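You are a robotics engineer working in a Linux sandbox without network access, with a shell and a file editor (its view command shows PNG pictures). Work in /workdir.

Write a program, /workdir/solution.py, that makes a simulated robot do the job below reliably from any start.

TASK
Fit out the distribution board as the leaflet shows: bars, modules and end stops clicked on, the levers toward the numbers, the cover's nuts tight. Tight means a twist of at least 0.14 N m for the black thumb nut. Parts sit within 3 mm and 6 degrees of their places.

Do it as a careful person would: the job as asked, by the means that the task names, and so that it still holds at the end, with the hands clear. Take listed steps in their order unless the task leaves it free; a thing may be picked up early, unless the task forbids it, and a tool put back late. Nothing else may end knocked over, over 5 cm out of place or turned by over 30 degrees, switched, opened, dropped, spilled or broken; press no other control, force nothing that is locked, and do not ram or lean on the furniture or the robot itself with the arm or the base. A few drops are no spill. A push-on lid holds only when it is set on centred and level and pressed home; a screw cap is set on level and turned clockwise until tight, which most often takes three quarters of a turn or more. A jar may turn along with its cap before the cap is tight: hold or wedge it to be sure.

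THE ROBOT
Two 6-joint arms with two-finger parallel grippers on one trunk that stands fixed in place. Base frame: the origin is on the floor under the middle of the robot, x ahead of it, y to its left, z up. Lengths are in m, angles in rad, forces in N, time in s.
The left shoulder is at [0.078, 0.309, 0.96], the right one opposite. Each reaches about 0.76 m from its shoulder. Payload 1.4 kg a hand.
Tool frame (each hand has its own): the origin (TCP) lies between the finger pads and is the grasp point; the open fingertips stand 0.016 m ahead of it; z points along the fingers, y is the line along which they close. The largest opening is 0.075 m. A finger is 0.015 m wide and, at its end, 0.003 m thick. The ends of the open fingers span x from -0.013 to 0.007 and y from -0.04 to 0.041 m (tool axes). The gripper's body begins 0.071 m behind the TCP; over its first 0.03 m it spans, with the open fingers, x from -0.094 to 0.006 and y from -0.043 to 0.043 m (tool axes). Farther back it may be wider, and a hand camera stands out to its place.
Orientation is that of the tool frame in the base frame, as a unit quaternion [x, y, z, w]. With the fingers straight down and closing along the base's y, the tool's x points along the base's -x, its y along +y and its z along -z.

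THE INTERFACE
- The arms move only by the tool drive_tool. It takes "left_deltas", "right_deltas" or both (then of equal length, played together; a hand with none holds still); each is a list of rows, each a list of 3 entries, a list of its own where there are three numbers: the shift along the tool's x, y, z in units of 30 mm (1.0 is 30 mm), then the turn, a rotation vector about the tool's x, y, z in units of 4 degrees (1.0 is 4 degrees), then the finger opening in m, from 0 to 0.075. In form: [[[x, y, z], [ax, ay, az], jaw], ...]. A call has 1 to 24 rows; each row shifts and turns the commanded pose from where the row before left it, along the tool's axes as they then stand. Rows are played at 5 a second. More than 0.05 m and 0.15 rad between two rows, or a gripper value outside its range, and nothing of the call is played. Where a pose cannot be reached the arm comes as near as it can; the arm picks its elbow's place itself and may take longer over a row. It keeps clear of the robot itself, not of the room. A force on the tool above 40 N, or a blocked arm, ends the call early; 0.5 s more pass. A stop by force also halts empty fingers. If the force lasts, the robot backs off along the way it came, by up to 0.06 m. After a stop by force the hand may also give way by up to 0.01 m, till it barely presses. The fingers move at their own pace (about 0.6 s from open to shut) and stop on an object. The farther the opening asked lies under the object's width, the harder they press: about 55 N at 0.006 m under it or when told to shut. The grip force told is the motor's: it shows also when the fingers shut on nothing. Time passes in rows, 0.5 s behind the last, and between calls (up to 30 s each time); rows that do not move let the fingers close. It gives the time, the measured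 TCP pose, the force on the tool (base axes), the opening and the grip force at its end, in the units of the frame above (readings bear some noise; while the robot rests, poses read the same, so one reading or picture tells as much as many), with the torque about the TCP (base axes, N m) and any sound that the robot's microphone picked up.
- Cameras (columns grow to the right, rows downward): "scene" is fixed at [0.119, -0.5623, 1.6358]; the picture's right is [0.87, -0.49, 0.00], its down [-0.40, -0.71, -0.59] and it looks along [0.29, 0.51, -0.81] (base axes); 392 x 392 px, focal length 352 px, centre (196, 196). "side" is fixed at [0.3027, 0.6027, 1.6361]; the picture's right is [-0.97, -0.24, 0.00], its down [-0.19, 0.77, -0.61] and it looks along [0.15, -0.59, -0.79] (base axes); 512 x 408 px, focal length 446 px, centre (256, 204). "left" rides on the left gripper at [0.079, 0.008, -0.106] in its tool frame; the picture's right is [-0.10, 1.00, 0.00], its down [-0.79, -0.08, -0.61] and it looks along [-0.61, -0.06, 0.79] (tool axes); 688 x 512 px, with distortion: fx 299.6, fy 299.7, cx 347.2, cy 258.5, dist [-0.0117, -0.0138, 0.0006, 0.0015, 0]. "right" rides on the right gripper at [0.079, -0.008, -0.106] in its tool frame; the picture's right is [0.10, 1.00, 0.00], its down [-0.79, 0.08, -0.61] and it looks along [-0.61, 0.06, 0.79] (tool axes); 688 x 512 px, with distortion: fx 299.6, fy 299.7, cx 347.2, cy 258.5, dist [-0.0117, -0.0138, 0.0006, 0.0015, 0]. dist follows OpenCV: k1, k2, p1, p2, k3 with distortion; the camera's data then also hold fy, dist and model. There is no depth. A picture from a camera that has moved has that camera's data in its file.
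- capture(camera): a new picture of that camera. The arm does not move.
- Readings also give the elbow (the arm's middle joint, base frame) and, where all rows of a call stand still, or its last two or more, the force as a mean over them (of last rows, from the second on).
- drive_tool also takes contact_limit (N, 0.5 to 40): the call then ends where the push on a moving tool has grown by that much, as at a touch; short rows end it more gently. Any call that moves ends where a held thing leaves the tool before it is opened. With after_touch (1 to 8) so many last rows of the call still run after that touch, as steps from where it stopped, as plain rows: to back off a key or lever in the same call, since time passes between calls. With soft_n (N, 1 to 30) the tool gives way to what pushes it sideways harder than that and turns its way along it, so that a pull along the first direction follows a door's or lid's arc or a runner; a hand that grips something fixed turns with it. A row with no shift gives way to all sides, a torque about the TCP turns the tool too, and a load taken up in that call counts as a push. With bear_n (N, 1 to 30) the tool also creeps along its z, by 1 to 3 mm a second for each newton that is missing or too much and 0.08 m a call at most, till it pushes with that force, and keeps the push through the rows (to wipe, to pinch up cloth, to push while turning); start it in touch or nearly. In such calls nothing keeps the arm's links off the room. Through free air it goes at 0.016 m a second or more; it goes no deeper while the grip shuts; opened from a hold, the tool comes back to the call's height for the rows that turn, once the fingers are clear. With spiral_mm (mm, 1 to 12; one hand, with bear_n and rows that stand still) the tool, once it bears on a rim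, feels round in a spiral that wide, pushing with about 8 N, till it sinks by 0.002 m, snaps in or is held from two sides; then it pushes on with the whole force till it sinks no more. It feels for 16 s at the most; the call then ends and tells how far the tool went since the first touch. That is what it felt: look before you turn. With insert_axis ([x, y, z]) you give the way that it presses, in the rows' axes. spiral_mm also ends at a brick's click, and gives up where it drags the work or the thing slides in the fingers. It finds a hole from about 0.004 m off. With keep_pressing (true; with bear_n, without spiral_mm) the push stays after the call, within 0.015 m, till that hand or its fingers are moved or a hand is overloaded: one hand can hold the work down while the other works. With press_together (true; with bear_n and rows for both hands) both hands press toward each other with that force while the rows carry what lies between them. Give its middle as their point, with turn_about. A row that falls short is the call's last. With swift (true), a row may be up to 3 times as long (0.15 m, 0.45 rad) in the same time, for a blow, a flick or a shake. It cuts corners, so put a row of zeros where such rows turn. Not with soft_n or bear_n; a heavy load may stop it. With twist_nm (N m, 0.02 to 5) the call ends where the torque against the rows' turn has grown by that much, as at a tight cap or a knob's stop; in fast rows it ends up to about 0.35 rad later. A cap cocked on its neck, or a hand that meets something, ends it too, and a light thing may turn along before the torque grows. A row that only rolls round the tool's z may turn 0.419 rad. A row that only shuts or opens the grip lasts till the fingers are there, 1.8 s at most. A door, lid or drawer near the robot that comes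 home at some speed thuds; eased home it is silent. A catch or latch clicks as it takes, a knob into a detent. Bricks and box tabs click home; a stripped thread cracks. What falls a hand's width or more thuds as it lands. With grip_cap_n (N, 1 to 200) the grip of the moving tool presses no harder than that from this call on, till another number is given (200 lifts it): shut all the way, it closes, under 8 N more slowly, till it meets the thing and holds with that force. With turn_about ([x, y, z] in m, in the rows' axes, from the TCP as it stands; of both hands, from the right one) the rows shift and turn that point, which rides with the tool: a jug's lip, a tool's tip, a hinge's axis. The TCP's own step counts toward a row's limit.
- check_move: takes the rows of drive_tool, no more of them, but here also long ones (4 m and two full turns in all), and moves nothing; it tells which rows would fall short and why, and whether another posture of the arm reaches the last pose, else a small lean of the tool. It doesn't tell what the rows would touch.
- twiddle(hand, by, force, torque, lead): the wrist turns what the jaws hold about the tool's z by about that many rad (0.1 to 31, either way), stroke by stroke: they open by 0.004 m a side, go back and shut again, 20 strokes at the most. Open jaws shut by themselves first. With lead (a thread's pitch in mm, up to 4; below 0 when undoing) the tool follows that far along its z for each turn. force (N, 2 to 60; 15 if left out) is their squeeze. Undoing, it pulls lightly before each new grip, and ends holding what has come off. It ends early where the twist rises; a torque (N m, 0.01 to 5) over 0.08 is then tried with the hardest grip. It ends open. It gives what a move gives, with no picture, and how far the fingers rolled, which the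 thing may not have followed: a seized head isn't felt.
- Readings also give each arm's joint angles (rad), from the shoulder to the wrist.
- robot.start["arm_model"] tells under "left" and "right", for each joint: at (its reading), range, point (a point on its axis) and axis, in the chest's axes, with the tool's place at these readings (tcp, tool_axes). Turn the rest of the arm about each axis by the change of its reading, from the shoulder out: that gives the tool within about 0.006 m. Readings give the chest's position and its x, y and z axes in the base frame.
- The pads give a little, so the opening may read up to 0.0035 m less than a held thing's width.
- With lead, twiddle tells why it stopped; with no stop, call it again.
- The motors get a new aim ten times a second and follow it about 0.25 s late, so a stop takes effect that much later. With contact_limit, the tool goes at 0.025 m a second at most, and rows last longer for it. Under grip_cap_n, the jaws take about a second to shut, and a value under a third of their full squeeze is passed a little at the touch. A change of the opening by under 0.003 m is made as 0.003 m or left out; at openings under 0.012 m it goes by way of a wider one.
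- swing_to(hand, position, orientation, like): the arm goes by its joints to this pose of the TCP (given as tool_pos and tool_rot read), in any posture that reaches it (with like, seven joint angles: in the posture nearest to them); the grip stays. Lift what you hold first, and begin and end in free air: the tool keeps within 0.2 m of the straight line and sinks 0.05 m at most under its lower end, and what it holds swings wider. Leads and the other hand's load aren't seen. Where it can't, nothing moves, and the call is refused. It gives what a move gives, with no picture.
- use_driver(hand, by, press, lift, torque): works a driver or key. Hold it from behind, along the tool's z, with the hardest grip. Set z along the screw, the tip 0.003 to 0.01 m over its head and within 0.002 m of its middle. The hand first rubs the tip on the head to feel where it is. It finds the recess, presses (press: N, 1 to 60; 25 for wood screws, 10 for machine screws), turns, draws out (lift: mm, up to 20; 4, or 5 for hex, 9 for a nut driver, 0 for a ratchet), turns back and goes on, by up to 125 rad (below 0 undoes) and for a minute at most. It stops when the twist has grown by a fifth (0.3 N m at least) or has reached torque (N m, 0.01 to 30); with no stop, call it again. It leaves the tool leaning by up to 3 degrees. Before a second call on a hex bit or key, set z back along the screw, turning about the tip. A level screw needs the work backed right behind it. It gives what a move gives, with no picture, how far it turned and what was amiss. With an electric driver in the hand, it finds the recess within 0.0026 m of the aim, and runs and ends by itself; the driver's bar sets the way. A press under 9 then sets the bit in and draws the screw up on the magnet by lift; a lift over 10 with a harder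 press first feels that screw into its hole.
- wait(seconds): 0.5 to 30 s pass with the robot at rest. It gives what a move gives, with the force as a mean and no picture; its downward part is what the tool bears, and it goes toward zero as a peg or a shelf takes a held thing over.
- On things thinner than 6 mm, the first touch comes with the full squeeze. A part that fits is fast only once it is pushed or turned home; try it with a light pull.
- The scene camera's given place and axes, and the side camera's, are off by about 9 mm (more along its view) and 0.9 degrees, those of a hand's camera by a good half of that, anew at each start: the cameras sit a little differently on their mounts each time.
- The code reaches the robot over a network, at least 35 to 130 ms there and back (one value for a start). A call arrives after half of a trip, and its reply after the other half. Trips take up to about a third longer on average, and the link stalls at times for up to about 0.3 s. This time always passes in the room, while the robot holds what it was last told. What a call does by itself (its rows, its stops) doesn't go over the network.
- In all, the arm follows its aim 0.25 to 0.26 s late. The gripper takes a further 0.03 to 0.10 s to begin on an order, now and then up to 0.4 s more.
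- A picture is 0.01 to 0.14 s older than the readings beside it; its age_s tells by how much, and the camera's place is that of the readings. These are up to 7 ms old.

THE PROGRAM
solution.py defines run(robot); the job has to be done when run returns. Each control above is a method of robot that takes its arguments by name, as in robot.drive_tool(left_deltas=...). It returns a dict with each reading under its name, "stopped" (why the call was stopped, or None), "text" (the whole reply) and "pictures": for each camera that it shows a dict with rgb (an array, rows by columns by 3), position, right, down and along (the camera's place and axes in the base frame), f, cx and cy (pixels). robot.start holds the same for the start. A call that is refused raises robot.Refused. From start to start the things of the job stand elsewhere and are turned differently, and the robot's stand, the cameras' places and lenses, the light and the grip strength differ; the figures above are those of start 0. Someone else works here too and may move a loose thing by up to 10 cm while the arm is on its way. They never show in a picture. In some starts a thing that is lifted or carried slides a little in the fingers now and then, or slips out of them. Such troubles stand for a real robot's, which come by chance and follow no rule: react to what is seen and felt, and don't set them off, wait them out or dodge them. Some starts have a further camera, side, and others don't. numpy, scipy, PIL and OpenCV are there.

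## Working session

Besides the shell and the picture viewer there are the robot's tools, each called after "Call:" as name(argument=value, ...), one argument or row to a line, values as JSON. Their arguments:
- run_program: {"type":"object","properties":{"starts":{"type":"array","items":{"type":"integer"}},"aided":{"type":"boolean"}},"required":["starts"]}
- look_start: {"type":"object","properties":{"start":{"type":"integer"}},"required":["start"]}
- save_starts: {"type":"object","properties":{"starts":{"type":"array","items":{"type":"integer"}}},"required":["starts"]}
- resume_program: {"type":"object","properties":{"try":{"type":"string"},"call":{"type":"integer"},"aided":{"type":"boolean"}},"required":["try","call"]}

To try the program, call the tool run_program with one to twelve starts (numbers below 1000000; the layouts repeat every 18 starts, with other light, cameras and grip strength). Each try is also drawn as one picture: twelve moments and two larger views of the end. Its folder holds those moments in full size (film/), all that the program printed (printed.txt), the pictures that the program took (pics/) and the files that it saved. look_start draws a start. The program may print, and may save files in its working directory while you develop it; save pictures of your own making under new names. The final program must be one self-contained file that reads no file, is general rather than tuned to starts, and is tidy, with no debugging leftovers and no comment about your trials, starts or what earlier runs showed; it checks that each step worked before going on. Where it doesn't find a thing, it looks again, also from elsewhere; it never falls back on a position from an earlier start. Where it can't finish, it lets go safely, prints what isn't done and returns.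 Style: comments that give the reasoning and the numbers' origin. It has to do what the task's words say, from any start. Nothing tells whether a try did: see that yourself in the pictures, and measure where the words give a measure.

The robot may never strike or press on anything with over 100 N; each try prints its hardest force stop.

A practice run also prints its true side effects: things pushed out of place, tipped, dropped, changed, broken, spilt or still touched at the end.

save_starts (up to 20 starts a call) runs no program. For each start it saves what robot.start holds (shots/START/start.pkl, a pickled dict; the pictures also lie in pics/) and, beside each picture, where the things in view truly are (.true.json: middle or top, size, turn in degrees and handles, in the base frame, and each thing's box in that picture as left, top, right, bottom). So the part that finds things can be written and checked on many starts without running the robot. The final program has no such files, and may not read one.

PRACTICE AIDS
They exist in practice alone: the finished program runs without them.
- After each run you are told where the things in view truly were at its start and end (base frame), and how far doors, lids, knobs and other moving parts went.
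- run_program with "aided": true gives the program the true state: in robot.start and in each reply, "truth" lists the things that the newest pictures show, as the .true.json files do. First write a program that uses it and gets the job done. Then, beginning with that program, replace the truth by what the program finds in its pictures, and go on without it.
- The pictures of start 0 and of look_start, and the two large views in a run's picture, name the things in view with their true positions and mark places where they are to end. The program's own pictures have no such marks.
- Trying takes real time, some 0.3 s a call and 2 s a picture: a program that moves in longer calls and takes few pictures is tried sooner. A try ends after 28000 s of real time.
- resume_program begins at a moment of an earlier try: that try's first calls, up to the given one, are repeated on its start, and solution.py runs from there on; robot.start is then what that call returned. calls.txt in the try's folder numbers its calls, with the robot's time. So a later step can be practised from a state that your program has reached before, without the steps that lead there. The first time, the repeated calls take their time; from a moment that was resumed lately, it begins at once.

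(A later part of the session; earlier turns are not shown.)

```bash
cd /workdir && ls && wc -l src/*.py dev/*.py tmp/t.py tmp/p.py && cat src/a_geom.py src/b_solids.py src/c_models.py
```

```text
dev
lst.py
lst2.py
pics
runs
shots
solution.py
src
start0
tmp
up.py
   107 src/a_geom.py
   144 src/b_solids.py
   111 src/c_models.py
   304 src/d_vision.py
    82 src/e_kinematics.py
   113 src/f_calibration.py
   197 src/g_arm.py
   176 src/h_things.py
   268 src/i_scene.py
    55 src/j_routes.py
    53 src/k_grasps.py
   202 src/l_plan.py
     9 src/m_seats.py
    52 dev/arm0.py
    28 dev/base0.py
     8 dev/build.py
   125 dev/dv.py
    34 dev/kin.py
    29 dev/kin0.py
    27 dev/replay.py
    18 dev/show.py
    21 dev/survey_prog.py
    71 dev/xp.py
    17 tmp/t.py
    31 tmp/p.py
  2282 total
import math
from collections import namedtuple

import cv2
import numpy as np
from scipy.spatial import ConvexHull
from scipy.spatial.distance import cdist
from scipy.spatial.transform import Rotation

cv2.setNumThreads(1)
MM = 1e-3
DEG = math.pi / 180
X, Y, Z = np.eye(3)


# ---------------------------------------------------------------------------
# Poses (4 x 4 matrices). A twist is [shift, rotation vector] about a pivot.
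# ---------------------------------------------------------------------------
def rx(a):
    c, s = math.cos(a), math.sin(a)
    return np.array([[1.0, 0, 0], [0, c, -s], [0, s, c]])


def ry(a):
    c, s = math.cos(a), math.sin(a)
    return np.array([[c, 0, s], [0, 1.0, 0], [-s, 0, c]])


def rz(a):
    c, s = math.cos(a), math.sin(a)
    return np.array([[c, -s, 0], [s, c, 0], [0, 0, 1.0]])


def skew(v):
    return np.array([[0, -v[2], v[1]], [v[2], 0, -v[0]], [-v[1], v[0], 0.0]])


def cross(a, b):
    return np.array([a[1] * b[2] - a[2] * b[1], a[2] * b[0] - a[0] * b[2], a[0] * b[1] - a[1] * b[0]])


def norm(v):
    return math.sqrt(float(np.dot(v, v)))


def unit(v):
    return np.asarray(v, float) / max(norm(v), 1e-12)


def rot(v):
    a = norm(v)
    if a < 1e-12:
        return np.eye(3)
    k = skew(np.asarray(v) / a)
    return np.eye(3) + math.sin(a) * k + (1 - math.cos(a)) * k @ k


def rotvec(R):
    v = 0.5 * np.array([R[2, 1] - R[1, 2], R[0, 2] - R[2, 0], R[1, 0] - R[0, 1]])
    s, c = norm(v), 0.5 * (np.trace(R) - 1)
    if c < -0.9:
        return Rotation.from_matrix(R).as_rotvec()
    return v * (math.atan2(s, c) / s) if s > 1e-12 else v


def pose(p=(0, 0, 0), R=None):
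    T = np.eye(4)
    T[:3, 3] = p
    if R is not None:
        T[:3, :3] = R
    return T


def inv(T):
    return pose(-T[:3, :3].T @ T[:3, 3], T[:3, :3].T)


def apply(T, P):
    return np.asarray(P) @ T[:3, :3].T + T[:3, 3]


def shifted(T, d):
    return pose(T[:3, 3] + d, T[:3, :3])


def twisted(T, twist, pivot=None):
    pivot = T[:3, 3] if pivot is None else pivot
    Q = rot(twist[3:])
    return pose(pivot + Q @ (T[:3, 3] - pivot) + twist[:3], Q @ T[:3, :3])


def twist_between(A, B):
    """The twist about A's origin that takes A to B."""
    return np.concatenate([B[:3, 3] - A[:3, 3], rotvec(B[:3, :3] @ A[:3, :3].T)])


def blend(A, B, s):
    return twisted(A, s * twist_between(A, B))


def frame(y, z):
    """The rotation with the given y and z axes."""
    return np.column_stack([cross(y, z), y, z])


def heading(T, axis=0):
    return math.atan2(T[1, axis], T[0, axis])


# ---------------------------------------------------------------------------
# Shapes. Every thing is a set of convex solids, which serve for predicting
# its edges in a picture and for keeping clear of it.
# ---------------------------------------------------------------------------
# Rough colours in even light. Only the direction of the step from one colour
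# to the next is used, so a colour cast does not matter.
COLOURS = {
    "wood": (165, 122, 72), "plastic": (200, 197, 189), "paper": (222, 220, 214), "rail": (150, 153, 158),
    "slot": (70, 70, 72), "black": (36, 36, 36), "grey": (108, 110, 112), "rib": (88, 92, 100),
    "red": (180, 38, 32), "yellow": (215, 170, 42), "blue": (48, 86, 170), "green": (50, 148, 68),
    "orange": (215, 95, 30), "copper": (185, 88, 38), "brass": (175, 140, 50), "steel": (170, 170, 170),
    "charcoal": (66, 66, 68), "hole": (20, 18, 16), "tab": (135, 138, 145), "stand": (150, 108, 66), "finger": (52, 52, 52), "unknown": (128, 128, 128),
}
PAINT = {name: i for i, name in enumerate(COLOURS)}
PALETTE = np.array(list(COLOURS.values()), float)


class Solid:
    """The convex hull of some points (given in mm, kept in m)."""

    def __init__(self, points, paint, print_only=False, smooth=False):
        self.corners = np.array(points, float) * MM
        self.paint, self.print_only, self.smooth = PAINT[paint], print_only, smooth
        planes = ConvexHull(self.corners / MM).equations
        self.planes = planes[np.unique(np.round(planes, 4) + 0.0, axis=0, return_index=True)[1]] * [1, 1, 1, MM]

    def edges(self):
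        on = np.abs(self.corners @ self.planes[:, :3].T + self.planes[:, 3]) < 1e-7
        shared = on.T.astype(int) @ on
        for i, j in zip(*np.nonzero(np.triu(shared, 1) == 2)):
            a, b = self.corners[on[:, i] & on[:, j]]
            # A print has no thickness to speak of: its outline is that of its top.
            if not self.print_only or min(a[2], b[2]) > self.corners[:, 2].max() - 1e-7:
                yield a, b, i, j


def box(xs, ys, zs, paint, print_only=False):
    return Solid([(x, y, z) for x in xs for y in ys for z in zs], paint, print_only)


def decal(xs, ys, z, paint, layer=1):
    return box(xs, ys, (z - 0.01, z + 0.02 * layer), paint, True)


def rod(x, y, radius, zs, paint, sides=12, print_only=False):
    ring = [(x + radius * math.cos(a), y + radius * math.sin(a)) for a in np.arange(sides) * 2 * math.pi / sides]
    return Solid([(u, v, z) for u, v in ring for z in zs], paint, print_only, True)


class Shape:
    def __init__(self, solids, spacing=3.0):
        self.solids = solids
        self.planes = np.vstack([s.planes for s in solids]).astype(np.float32)
        self.first = np.cumsum([0] + [len(s.planes) for s in solids])[:-1]
        self.paints = np.array([s.paint for s in solids])
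        corners = np.vstack([s.corners for s in solids])
        self.low, self.high = corners.min(0), corners.max(0)
        self.lows = np.array([s.corners.min(0) for s in solids], np.float32)
        self.highs = np.array([s.corners.max(0) for s in solids], np.float32)
        self.middle, self.radius = (self.low + self.high) / 2, norm(self.high - self.low) / 2
        self.corners = np.vstack([s.corners for s in solids if not s.print_only])
        points, tangents, source = [], [], []
        for k, s in enumerate(solids):
            for a, b, i, j in s.edges():
                length = norm(b - a) / MM
                if length < (1.0 if s.smooth else 1.9):
                    continue
                # Long edges get their samples farther apart: they would outvote the short ones.
                n = max(1, round(length / (spacing * max(1.0, math.sqrt(length / 40)))))
                for f in (np.arange(n) + 0.5) / n:
                    points.append(a + f * (b - a))
                    tangents.append(unit(b - a))
                    source.append((k, i, j))
        points = np.array(points)
        outside = self.depth(points) > -0.2 * MM
        self.points, self.tangents, self.source = points[outside], np.array(tangents)[outside], np.array(source)[outside]

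    def depth(self, P):
        """Signed distance of points to the shape (negative inside; a little short near edges)."""
        d = np.asarray(P, np.float32) @ self.planes[:, :3].T + self.planes[:, 3]
        return np.maximum.reduceat(d, self.first, axis=1).min(1)

    def cast(self, origin, rays):
        """Distance, paint and normal where the rays first meet the shape."""
        slope = rays.astype(np.float32) @ self.planes[:, :3].T
        slope[slope == 0] = 1e-9
        t = -(self.planes[:, :3] @ origin.astype(np.float32) + self.planes[:, 3]) / slope
        entering = np.where(slope < 0, t, np.float32(-np.inf))
        near = np.maximum.reduceat(entering, self.first, axis=1)
        far = np.minimum.reduceat(np.where(slope < 0, np.float32(np.inf), t), self.first, axis=1)
        near[(near > far) | (near < 0)] = np.inf
        k = near.argmin(1)
        dist = near[np.arange(len(k)), k]
        face = (entering == dist[:, None]).argmax(1)
        return dist, self.paints[k], self.planes[face, :3]


class Body:
    """A shape at a pose."""

    def __init__(self, shape, T):
        self.shape, self.T = shape, T

    def middle(self):
        return apply(self.T, self.shape.middle)


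def cast(bodies, origin, rays, table):
    """What unit rays from one point meet first: distance, paint, normal and the body's index (-1: the table)."""
    normal = np.tile(table[:3, 2], (len(rays), 1))
    dist = ((table[:3, 3] - origin) @ table[:3, 2]) / np.minimum(rays @ table[:3, 2], -1e-3)
    paint, owner = np.full(len(rays), PAINT["wood"]), np.full(len(rays), -1)
    for k, body in enumerate(bodies):
        R, shape = body.T[:3, :3], body.shape
        o, d = (origin - body.T[:3, 3]) @ R, rays @ R
        d[d == 0] = 1e-9
        a, b = (shape.low - 1e-4 - o) / d, (shape.high + 1e-4 - o) / d
        enter, leave = np.minimum(a, b).max(1), np.maximum(a, b).min(1)
        chosen = np.nonzero((enter <= leave) & (leave > 0) & (enter < dist))[0]
        for i in range(0, len(chosen), 1500):
            sel = chosen[i:i + 1500]
            t, p, n = shape.cast(o, d[sel])
            hit = t < dist[sel] + 1e-4 * (owner[sel] < 0)
            sel = sel[hit]
            dist[sel], paint[sel], normal[sel], owner[sel] = t[hit], p[hit], n[hit] @ R.T, k
    return dist, paint, normal, owner


def clearance(bodies, obstacles, enough=0.03):
    """The least gap between two sets of bodies, negative where they overlap; larger gaps than `enough` read as that."""
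    least = enough
    for a in bodies:
        for b in obstacles:
            if norm(a.middle() - b.middle()) - a.shape.radius - b.shape.radius < least:
                relative = inv(b.T) @ a.T
                # Two convex solids that overlap have an edge of one inside the other.
                for points, shape in ((apply(relative, a.shape.points), b.shape), (apply(inv(relative), b.shape.points), a.shape)):
                    margin = max(least, 0.0)
                    points = points[((points > shape.low - margin) & (points < shape.high + margin)).all(1)]
                    if len(points):
                        least = min(least, float(shape.depth(points).min()))
    return least


# ---------------------------------------------------------------------------
# The parts (mm, measured in close pictures). Each is given as it sits in the
# board: x away from the robot, y along the rail, origin under its middle.
# ---------------------------------------------------------------------------
WALL_TOP = 25.0
FOOT = 6.0  # height at which modules and end stops stand when on the rail
STUD_Y = 133.0
SEAT_BORDERS = (122, 108, 72, 36, 18, 0, -18, -36, -54, -72, -90, -108, -122)
BANDS = ("red", "black", "yellow", "blue", "blue", "red", "green", "red", "green")


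def make_base():
    walls = (3, WALL_TOP)
    solids = [box((-80, 80), (-146, 146), (0, 3), "plastic"), box((76, 80), (-146, 146), walls, "plastic"),
              box((-80, -76), (-47.5, 47.5), walls, "plastic"), box((-17.5, 17.5), (-122, 122), (3, 10.5), "rail")]
    for s in (1, -1):
        solids += [box((-76, 76), (s * 142, s * 146), walls, "plastic"),
                   box((-80, -76), (s * 72.5, s * 146), walls, "plastic"),
                   box((s * 27, s * 33), (-119, 119), (3, FOOT), "plastic"),
                   box((53, 69), (s * 15, s * 109), (3, 12.4), "plastic"),
                   rod(0, s * STUD_Y, 5.7, (3, 65), "plastic"), rod(0, s * STUD_Y, 3, (65, 76), "steel"),
                   rod(61, s * 24, 2.2, (12.4, 17.5), "plastic", 8), rod(61, s * 100, 2.2, (12.4, 17.5), "plastic", 8)]
    solids += [decal((-52, -44), ys, 3, band) for *ys, band in zip(SEAT_BORDERS[1:], SEAT_BORDERS[2:], BANDS)]
    solids += [decal((-3, 3), (a - 3, b + 3), 10.5, "slot") for a, b in zip(SEAT_BORDERS, SEAT_BORDERS[1:])]
    return Shape(solids)


def make_module(width, band):
    h = width / 2 - 0.2
    solids = [box((-42.5, 42.5), (-h, h), (5, 46), "plastic"), box((-22.5, 22.5), (-h, h), (46, 70), "plastic"),
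              box((-42.5, -18), (-h, h), (0, 5), "plastic"), box((18, 42.5), (-h, h), (0, 5), "plastic")]
    if band:
        solids += [box((-18.7, -12.8), (3 - h, h - 3), (70, 76), band), decal((8, 21.3), (1 - h, h - 1), 70, band),
                   decal((-13, -3), (3 - h, h - 3), 70, "slot")]
        solids += [decal((s * 34.6, s * 38.4), (y - 4.4, y + 4.4), 46, "black")
                   for s in (1, -1) for y in ((0,) if width < 20 else (-9, 9))]
    return Shape(solids, 2.5)


def make_bar(colour):
    return Shape([box((-6, 6), (-44.5, 44.5), (0, 13.7), colour), box((-3.6, 3.6), (-40, 40), (13.7, 21), "brass")], 2.5)


def make_busbar():
    solids = [box((-3, 3), (-62, 62), (7.4, 12.4), "copper")]
    solids += [box((-1, 1), (y - 3, y + 3), (0, 7.4), "copper") for y in range(-54, 55, 18)]
    solids += [box((-3, 3), (y - 8.8, y + 8.8), (12.4, 20.4), "tab") for y in (-40, 0, 40)]
    return Shape(solids, 2.0)


def make_cover():
    top = (40, 43)
    solids = []
    for s in (1, -1):
        solids += [box((s * 23.5, s * 80), (-146, 146), top, "plastic"),
                   box((-23.5, 23.5), (s * 108.5, s * 146), top, "plastic"),
                   box((s * 77, s * 80), (-146, 146), (0, top[0]), "plastic"),
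                   box((-77, 77), (s * 143, s * 146), (0, top[0]), "plastic"),
                   box((s * 53.2, s * 59.4), (-70, 70), (top[1], 61), "rib"),
                   rod(0, s * STUD_Y, 3.3, (top[1] - 0.01, top[1] + 0.02), "slot", 10, True)]
        for layer, (paint, half, near, far) in enumerate((("black", 14.5, 39.5, 65.5), ("yellow", 11.5, 42.5, 64))):
            corners = ((far, 95 - half), (far, 95 + half), (near, 95))
            solids.append(Solid([(s * x, -s * y, top[1] + dz) for x, y in corners for dz in (-0.01, 0.02 + 0.02 * layer)],
                                paint, True))
    return Shape(solids)


BASE, COVER, BUSBAR = make_base(), make_cover(), make_busbar()
STOP = Shape([box((-24, 24), (-5, 5), (5, 40), "grey"), box((-24, -18), (-5, 5), (0, 5), "grey"),
              box((18, 24), (-5, 5), (0, 5), "grey")], 2.0)
ENTRY = Shape([box((-6.85, -2.6), (-15.6, 15.6), (0, 21.1), "black"), box((2.6, 6.85), (-15.6, 15.6), (0, 21.1), "black"),
               box((-2.6, 2.6), (-11.7, 11.7), (0, 21.1), "black")], 2.0)
NUT = Shape([rod(0, 0, 11, (4, 13.7), "charcoal", 20), rod(0, 0, 6, (0, 4), "charcoal"),
             rod(0, 0, 2.5, (13.69, 13.72), "hole", 10, True)], 2.0)
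REST = Shape([box((s * 1.7, s * 11), (-65, 65), (0, 12), "stand") for s in (1, -1)])


# A finger in slices: z, its back and front in x, and its thickness (tool frame, from its outline in the hand's camera).
FINGER_SLICES = ((16.5, -5, 6, 2.5), (7, -14.2, 7, 3.6), (-3, -21.4, 6.5, 5.6), (-15, -28, 7.2, 7.8),
                 (-29, -36.7, 7, 14.2), (-45, -50, 7, 21))


def make_finger(s, paint, pad=0.0):
    rings = [[(x, s * y, z + pad) for x in (back - pad, front + pad) for y in (0.45 - pad, 0.45 + thick + pad)]
             for z, back, front, thick in FINGER_SLICES]
    root = [(x, s * y, z) for x, z in ((9, -72), (9, -43), (-95, -46), (-95, -72)) for y in (-0.5, 26)]
    return Shape([Solid(a + b, paint) for a, b in zip(rings, rings[1:])] + [Solid(root, "unknown")], 2.5)


def make_palm(side):
    """The gripper's body, the wrist and the camera, whose own front is left out so as not to block its view."""
    lens = pose((79, 8 * side, -106), ry(-37.5 * DEG))
    camera = apply(lens, [(x, y, z) for x in (-22, 22) for y in (-23, 23) for z in (-14, -30)])
    return Shape([box((-95, 10), (-47, 47), (-101, -50), "unknown"), rod(-44, 0, 35, (-205, -101), "unknown", 8),
                  Solid(camera, "unknown"), box((-15, 62), (-20, 20), (-140, -122), "unknown")], 7.0)


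PAD = np.array([0, 0, 0.01])  # the middle of the pads at the fingertips
FINGERS = [make_finger(s, "finger") for s in (1, -1)]
FINGER_MASKS = [make_finger(s, "unknown", 0.8) for s in (1, -1)]
PALMS = {side: make_palm(side) for side in (1, -1)}


def fingers_at(shapes, T, jaw):
    return [Body(shape, T @ pose((0, s * jaw / 2, 0))) for s, shape in zip((1, -1), shapes)]


def hand_at(side, T, jaw):
    return fingers_at(FINGERS, T, jaw) + [Body(PALMS[side], T)]
```

```bash
cd /workdir && cat src/e_kinematics.py src/g_arm.py
```

```text
# ---------------------------------------------------------------------------
# The arm's geometry, as robot.start["arm_model"] gives it. The functions work
# on stacks of poses too. `side` is 1 for the left arm and -1 for the right.
# ---------------------------------------------------------------------------
UPPER_ARM, FOREARM, FOREARM_BEND = 0.264, math.hypot(0.245, 0.06), math.atan2(0.06, 0.245)
SHOULDER_OFFSET, WRIST_DROP = 0.02, 0.074
WRIST = np.array([-0.044, 0, -0.1663])  # where the last two axes cross, in the tool frame
DOWN = np.diag([-1.0, 1, -1])  # the tool pointing straight down
LOWEST = np.array([-2.583, -1.536, 0.035, -1.536, 0.035, -2.059])
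HIGHEST = np.array([3.019, 2.059, 3.054, 1.536, 3.107, 2.059])
TABLE_Z = 0.74
TABLE = pose((0, 0, TABLE_Z))


def shoulder(side):
    return np.array([0.06, 0.3 * side, 0.96])


def turns(axis, angles):
    """A stack of rotations about the x (0), y (1) or z (2) axis."""
    c, s = np.cos(angles), np.sin(angles)
    R = np.zeros(np.shape(angles) + (3, 3))
    i, j = (axis + 1) % 3, (axis + 2) % 3
    R[..., axis, axis], R[..., i, i], R[..., j, j], R[..., j, i], R[..., i, j] = 1, c, c, s, -s
    return R


def poses(p, R):
    T = np.zeros(np.broadcast_shapes(np.shape(p)[:-1], np.shape(R)[:-2]) + (4, 4))
    T[..., :3, :3], T[..., :3, 3], T[..., 3, 3] = R, p, 1
    return T


def chain(side, q):
    """The tool's pose, and a point on each joint's axis with that axis."""
    q = np.asarray(q, float)
    R1 = turns(2, -side * q[..., 0])
    R2 = R1 @ turns(1, q[..., 1])
    R3 = R2 @ turns(1, q[..., 2] - math.pi / 2)
    R4 = R3 @ turns(1, q[..., 3] - math.pi / 2)
    R5 = R4 @ turns(0, side * (q[..., 4] - math.pi / 2))
    R6 = R5 @ turns(2, side * q[..., 5]) @ DOWN
    p2 = shoulder(side) + SHOULDER_OFFSET * R1[..., 0]
    p3 = p2 + UPPER_ARM * R2[..., 2]
    p4 = p3 + R3 @ np.array([0.245, 0, 0.06])
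    p5 = p4 - WRIST_DROP * R4[..., 2]
    points = np.stack([p2 - SHOULDER_OFFSET * R1[..., 0], p2, p3, p4, p5, p5], -2)
    axes = np.stack([-side * R1[..., 2], R1[..., 1], R1[..., 1], R1[..., 1], side * R4[..., 0], side * R5[..., 2]], -2)
    return poses(p5 - R6 @ WRIST, R6), points, axes


def forward(side, q):
    return chain(side, q)[0]


def jacobian(side, q):
    """Twist of the tool, about the TCP, per radian of each joint."""
    T, points, axes = chain(side, q)
    return np.vstack([np.cross(axes, T[:3, 3] - points).T, axes.T])


def inverse(side, T, zeros=0.0):
    """Joint readings for the poses, and the room left: radians to the nearest limit or to a straight elbow."""
    R = T[..., :3, :3]
    w = T[..., :3, 3] + R @ WRIST - shoulder(side)
    swing = np.arctan2(w[..., 1], w[..., 0])
    M = turns(2, -swing) @ R @ DOWN
    pitch = np.arctan2(M[..., 0, 2], M[..., 2, 2])
    out = np.hypot(w[..., 0], w[..., 1]) - SHOULDER_OFFSET + WRIST_DROP * np.sin(pitch)
    up = w[..., 2] + WRIST_DROP * np.cos(pitch)
    cosine = (out ** 2 + up ** 2 - UPPER_ARM ** 2 - FOREARM ** 2) / (2 * UPPER_ARM * FOREARM)
    bend = np.arccos(np.clip(cosine, -1, 1))
    q2 = np.arctan2(out, up) - np.arctan2(FOREARM * np.sin(bend), UPPER_ARM + FOREARM * np.cos(bend))
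    q3 = bend + FOREARM_BEND
    q = np.stack([-side * swing, q2, q3, pitch + math.pi - q2 - q3,
                  math.pi / 2 + side * np.arcsin(np.clip(-M[..., 1, 2], -1, 1)),
                  side * np.arctan2(M[..., 1, 0], M[..., 1, 1])], -1) - zeros
    straight = np.maximum(cosine, np.cos(np.maximum(q[..., 2] - FOREARM_BEND, 0)))
    room = np.minimum(np.minimum(q - LOWEST, HIGHEST - q).min(-1), 3 * (1 - straight))
    return q, room


# ---------------------------------------------------------------------------
# Moving an arm
# ---------------------------------------------------------------------------
ROW_SHIFT, ROW_TURN, ROWS_PER_CALL = 0.045, 0.135, 24  # a tenth under the limits of a row
WIDE_OPEN = 0.075
STIFFNESS = np.array([80.0, 80, 80, 10, 10, 10])  # N m/rad; fits the force readings against command minus angle


class Trouble(Exception):
    """A step did not go as planned; the caller looks again and retries."""


def camera_pose(picture):
    U, _, V = np.linalg.svd(np.column_stack([picture["right"], picture["down"], picture["along"]]))
    return pose(picture["position"], U @ V)


class Lag:
    """How far the joints stop short of their commands, learnt at each move by a Kalman filter.

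    The lag is a bias from the weight (6), friction against the way each joint turns (6), and a wander of the
    commanded point by about a millimetre that fades within some rows (3).
    """

    WANDER = 1.3 * MM

    def __init__(self, side):
        self.side = side
        self.x = np.array([0, -5, 0, 0, 0, 0, 2.5, 15.5, 9, 9, 7, 5, 0, 0, 0]) * 1e-3
        self.P = np.diag(np.concatenate([np.array([1.5, 5, 5, 4, 2, 2]) * 1e-3, 0.3 * self.x[6:12], [self.WANDER] * 3]) ** 2)

    def effects(self, q, way):
        J = jacobian(self.side, q)
        return np.hstack([np.eye(6), np.diag(way), np.linalg.solve(J.T @ J + 1e-4 * np.eye(6), J.T)[:, :3]])

    def command(self, q, step):
        """The command that ends a step at q. A joint that hardly turns is left in the middle of its friction."""
        return q + self.effects(q, np.clip(step / 2e-3, -1, 1)) @ self.x

    def fade(self, rows, travel):
        keep = 0.9 ** (rows + 1)
        self.x[12:] *= keep
        self.P[12:] *= keep
        self.P[:, 12:] *= keep
        self.P[12:, 12:] += np.eye(3) * (1 - keep ** 2) * self.WANDER ** 2
        self.P[:6, :6] += np.diag(np.array([1, 25, 25, 16, 4, 1]) * 1e-6 * (0.01 + min(travel, 1.0)))

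    def learn(self, q, command, step, last_step):
        """Only joints that turned, or that stick beyond their friction, tell anything; a brisk stop tells less."""
        off = command - self.command(q, np.zeros(6))
        use = (step * np.sign(off) > 2.5e-3) | (np.abs(off) > self.x[6:12])
        H = self.effects(q, np.sign(off))[use]
        S = H @ self.P @ H.T + np.diag(2e-3 ** 2 + (0.15 * last_step[use]) ** 2)
        miss = (command - q)[use] - H @ self.x
        if miss @ np.linalg.solve(S, miss) < 60:  # else something was in the way
            gain = self.P @ H.T @ np.linalg.inv(S)
            self.x += gain @ miss
            self.P -= gain @ H @ self.P


class Arm:
    def __init__(self, robot, name, calibration):
        self.robot, self.name, self.calibration = robot, name, calibration
        self.side = 1 if name == "left" else -1
        self.read(robot.start)
        self.mount = inv(forward(self.side, self.q)) @ camera_pose(robot.start["pictures"][name])
        self.aim = forward(self.side, self.q)  # the commanded pose, which the rows start from
        self.jaw = WIDE_OPEN
        self.held, self.grip, self.holding = None, None, 0.0  # the thing in the hand, its pose in the tool frame, its width
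        self.command = self.q.copy()
        self.lag = Lag(self.side)
        self.other = None

    def read(self, reply):
        """The joint angles are told to about 1 mrad and the TCP to 0.1 mm: use both."""
        T = pose(reply[self.name + "_tool_pos"], Rotation.from_quat(reply[self.name + "_tool_rot"]).as_matrix())
        q = np.delete(reply[self.name + "_joint angles"], 2)
        weight = np.array([10.0, 10, 10, 1, 1, 1])
        J = jacobian(self.side, q) * weight[:, None]
        miss = twist_between(forward(self.side, q), T) * weight
        self.q = q + np.linalg.solve(J.T @ J + 0.3 * np.eye(6), J.T @ miss)
        self.width = reply[self.name + "_gripper_width"]
        self.force = np.array(reply[self.name + "_contact_force"])
        self.torque = np.array(reply[self.name + "_ft_torque"])

    def tool(self):
        return self.calibration.tool(self.side, self.q)

    def bodies(self, T=None, jaw=None):
        """The hand and what it holds, with the tool at T."""
        T = self.tool() if T is None else T
        held = [Body(self.held.shape, T @ self.grip)] if self.held else []
        return hand_at(self.side, T, self.width if jaw is None else jaw) + held

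    def set_jaw(self, opening, **options):
        self.jaw = min(opening, WIDE_OPEN)
        return play({self: [self.command]}, **options)

    def rows(self, commands, jaw):
        rows = []
        for q in commands:
            T = forward(self.side, q)
            step = inv(self.aim) @ T
            rows.append([(step[:3, 3] / 0.03).tolist(), (rotvec(step[:3, :3]) / (4 * DEG)).tolist(), float(jaw)])
            self.aim, self.command = T, q
        return rows

    def lead(self, path):
        """Commands that make the joints themselves follow a path of angles."""
        return [self.lag.command(q, q - before) for before, q in zip([self.q] + path, path)]

    def follow(self, path, free=True, **options):
        """Go along a path. Only a move that ends in free air tells the lag."""
        before = self.q
        self.lag.fade(len(path) - 1, np.abs(path[-1] - before).max())
        reply = play({self: self.lead(path)}, **options)
        if free and not reply["stopped"]:
            self.lag.learn(self.q, self.command, self.q - before, path[-1] - ([before] + path)[-2])
        return reply

    def push(self, force, point):
        """How much farther to command each joint so that the tool, held up at a point, pushes with this force."""
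        J = jacobian(self.side, self.q + self.calibration.zeros(self.side))
        return J.T @ np.concatenate([force, cross(point - self.tool()[:3, 3], force)]) / STIFFNESS

    def motors(self, T):
        q, room = self.calibration.motors(self.side, T)
        if room < 0.005:
            raise Trouble("the %s arm cannot reach there" % self.name)
        return q

    def line(self, T, step, start=None):
        """Joint angles along the straight line from where the tool is to the pose T, a step (m) apart."""
        start = self.tool() if start is None else start
        way = twist_between(start, T)
        count = max(1, math.ceil(max(norm(way[:3]), 0.2 * norm(way[3:])) / step))
        return [self.motors(blend(start, T, (k + 1) / count)) for k in range(count)]

    def nudge(self, T, point, height=0.3):
        """Joint angles a small step nearer to T. The place of one point of the tool counts most, and the sticky
        second and fifth joints are spared where the others can do it with a slight tilt."""
        tool = self.tool()
        J = jacobian(self.side, self.q + self.calibration.zeros(self.side))
        J[:3] -= skew(tool[:3, :3] @ point) @ J[3:]
        want = np.concatenate([apply(T, point) - apply(tool, point), twist_between(tool, T)[3:]])
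        weight = np.array([1, 1, height, 0.05, 0.05, 0.05]) ** 2
        return self.q + np.linalg.solve(J.T * weight @ J + np.diag([0, 0.15, 0.02, 0, 0.045, 0]) ** 2, J.T * weight @ want)

    def settle(self, T, tolerance, point=PAD, tries=5, height=0.3):
        """Nudge until a point of the tool is within the tolerance of its goal; a miss in height counts only in part."""
        for attempt in range(tries + 1):
            tool = self.tool()
            miss = max(norm((apply(T, point) - apply(tool, point)) * (1, 1, height)), 0.04 * norm(twist_between(tool, T)[3:]))
            if DEBUG > 1: print('   settle', (apply(tool, point) - apply(T, point)) / MM, miss / MM)
            if miss < tolerance or attempt == tries:
                return miss
            self.follow(self.line(T, 5 * MM) if miss > 4 * MM else [self.nudge(T, point, height)])

    def within_limits(self, commands):
        """The commands with further ones between them where a step would be too long for a row."""
        result, last, T = [], self.command, self.aim
        for q in commands:
            q = np.clip(q, np.maximum(LOWEST, (-9, -9, FOREARM_BEND + 0.03, -9, -9, -9)) + 0.005, HIGHEST - 0.005)
            count = 1
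            while True:
                between = last + np.outer(np.arange(1, count + 1) / count, q - last)
                stack = [T] + list(forward(self.side, between))
                steps = np.array([twist_between(a, b) for a, b in zip(stack, stack[1:])])
                if np.linalg.norm(steps[:, :3], axis=1).max() < ROW_SHIFT and np.linalg.norm(steps[:, 3:], axis=1).max() < ROW_TURN:
                    break
                count += 1
            result += list(between)
            last, T = q, stack[-1]
        return result

    def picture(self):
        return self.robot.capture(camera=self.name)["pictures"][self.name]


def play(commands, **options):
    """Send lists of joint commands, one for each row, to one arm or both at once; gives the last reply."""
    commands = {arm: arm.within_limits(qs) for arm, qs in commands.items()}
    length = max(len(qs) for qs in commands.values())
    calls = -(-length // ROWS_PER_CALL)
    for k in range(calls):
        part = range(k * length // calls, (k + 1) * length // calls)
        rows = {arm.name + "_deltas": arm.rows([qs[min(i, len(qs) - 1)] for i in part], arm.jaw)
                for arm, qs in commands.items()}
        arm = next(iter(commands))
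        reply = arm.robot.drive_tool(**rows, **options)
        arm.read(reply)
        arm.other.read(reply)
        if reply["stopped"]:
            break
    return reply
```

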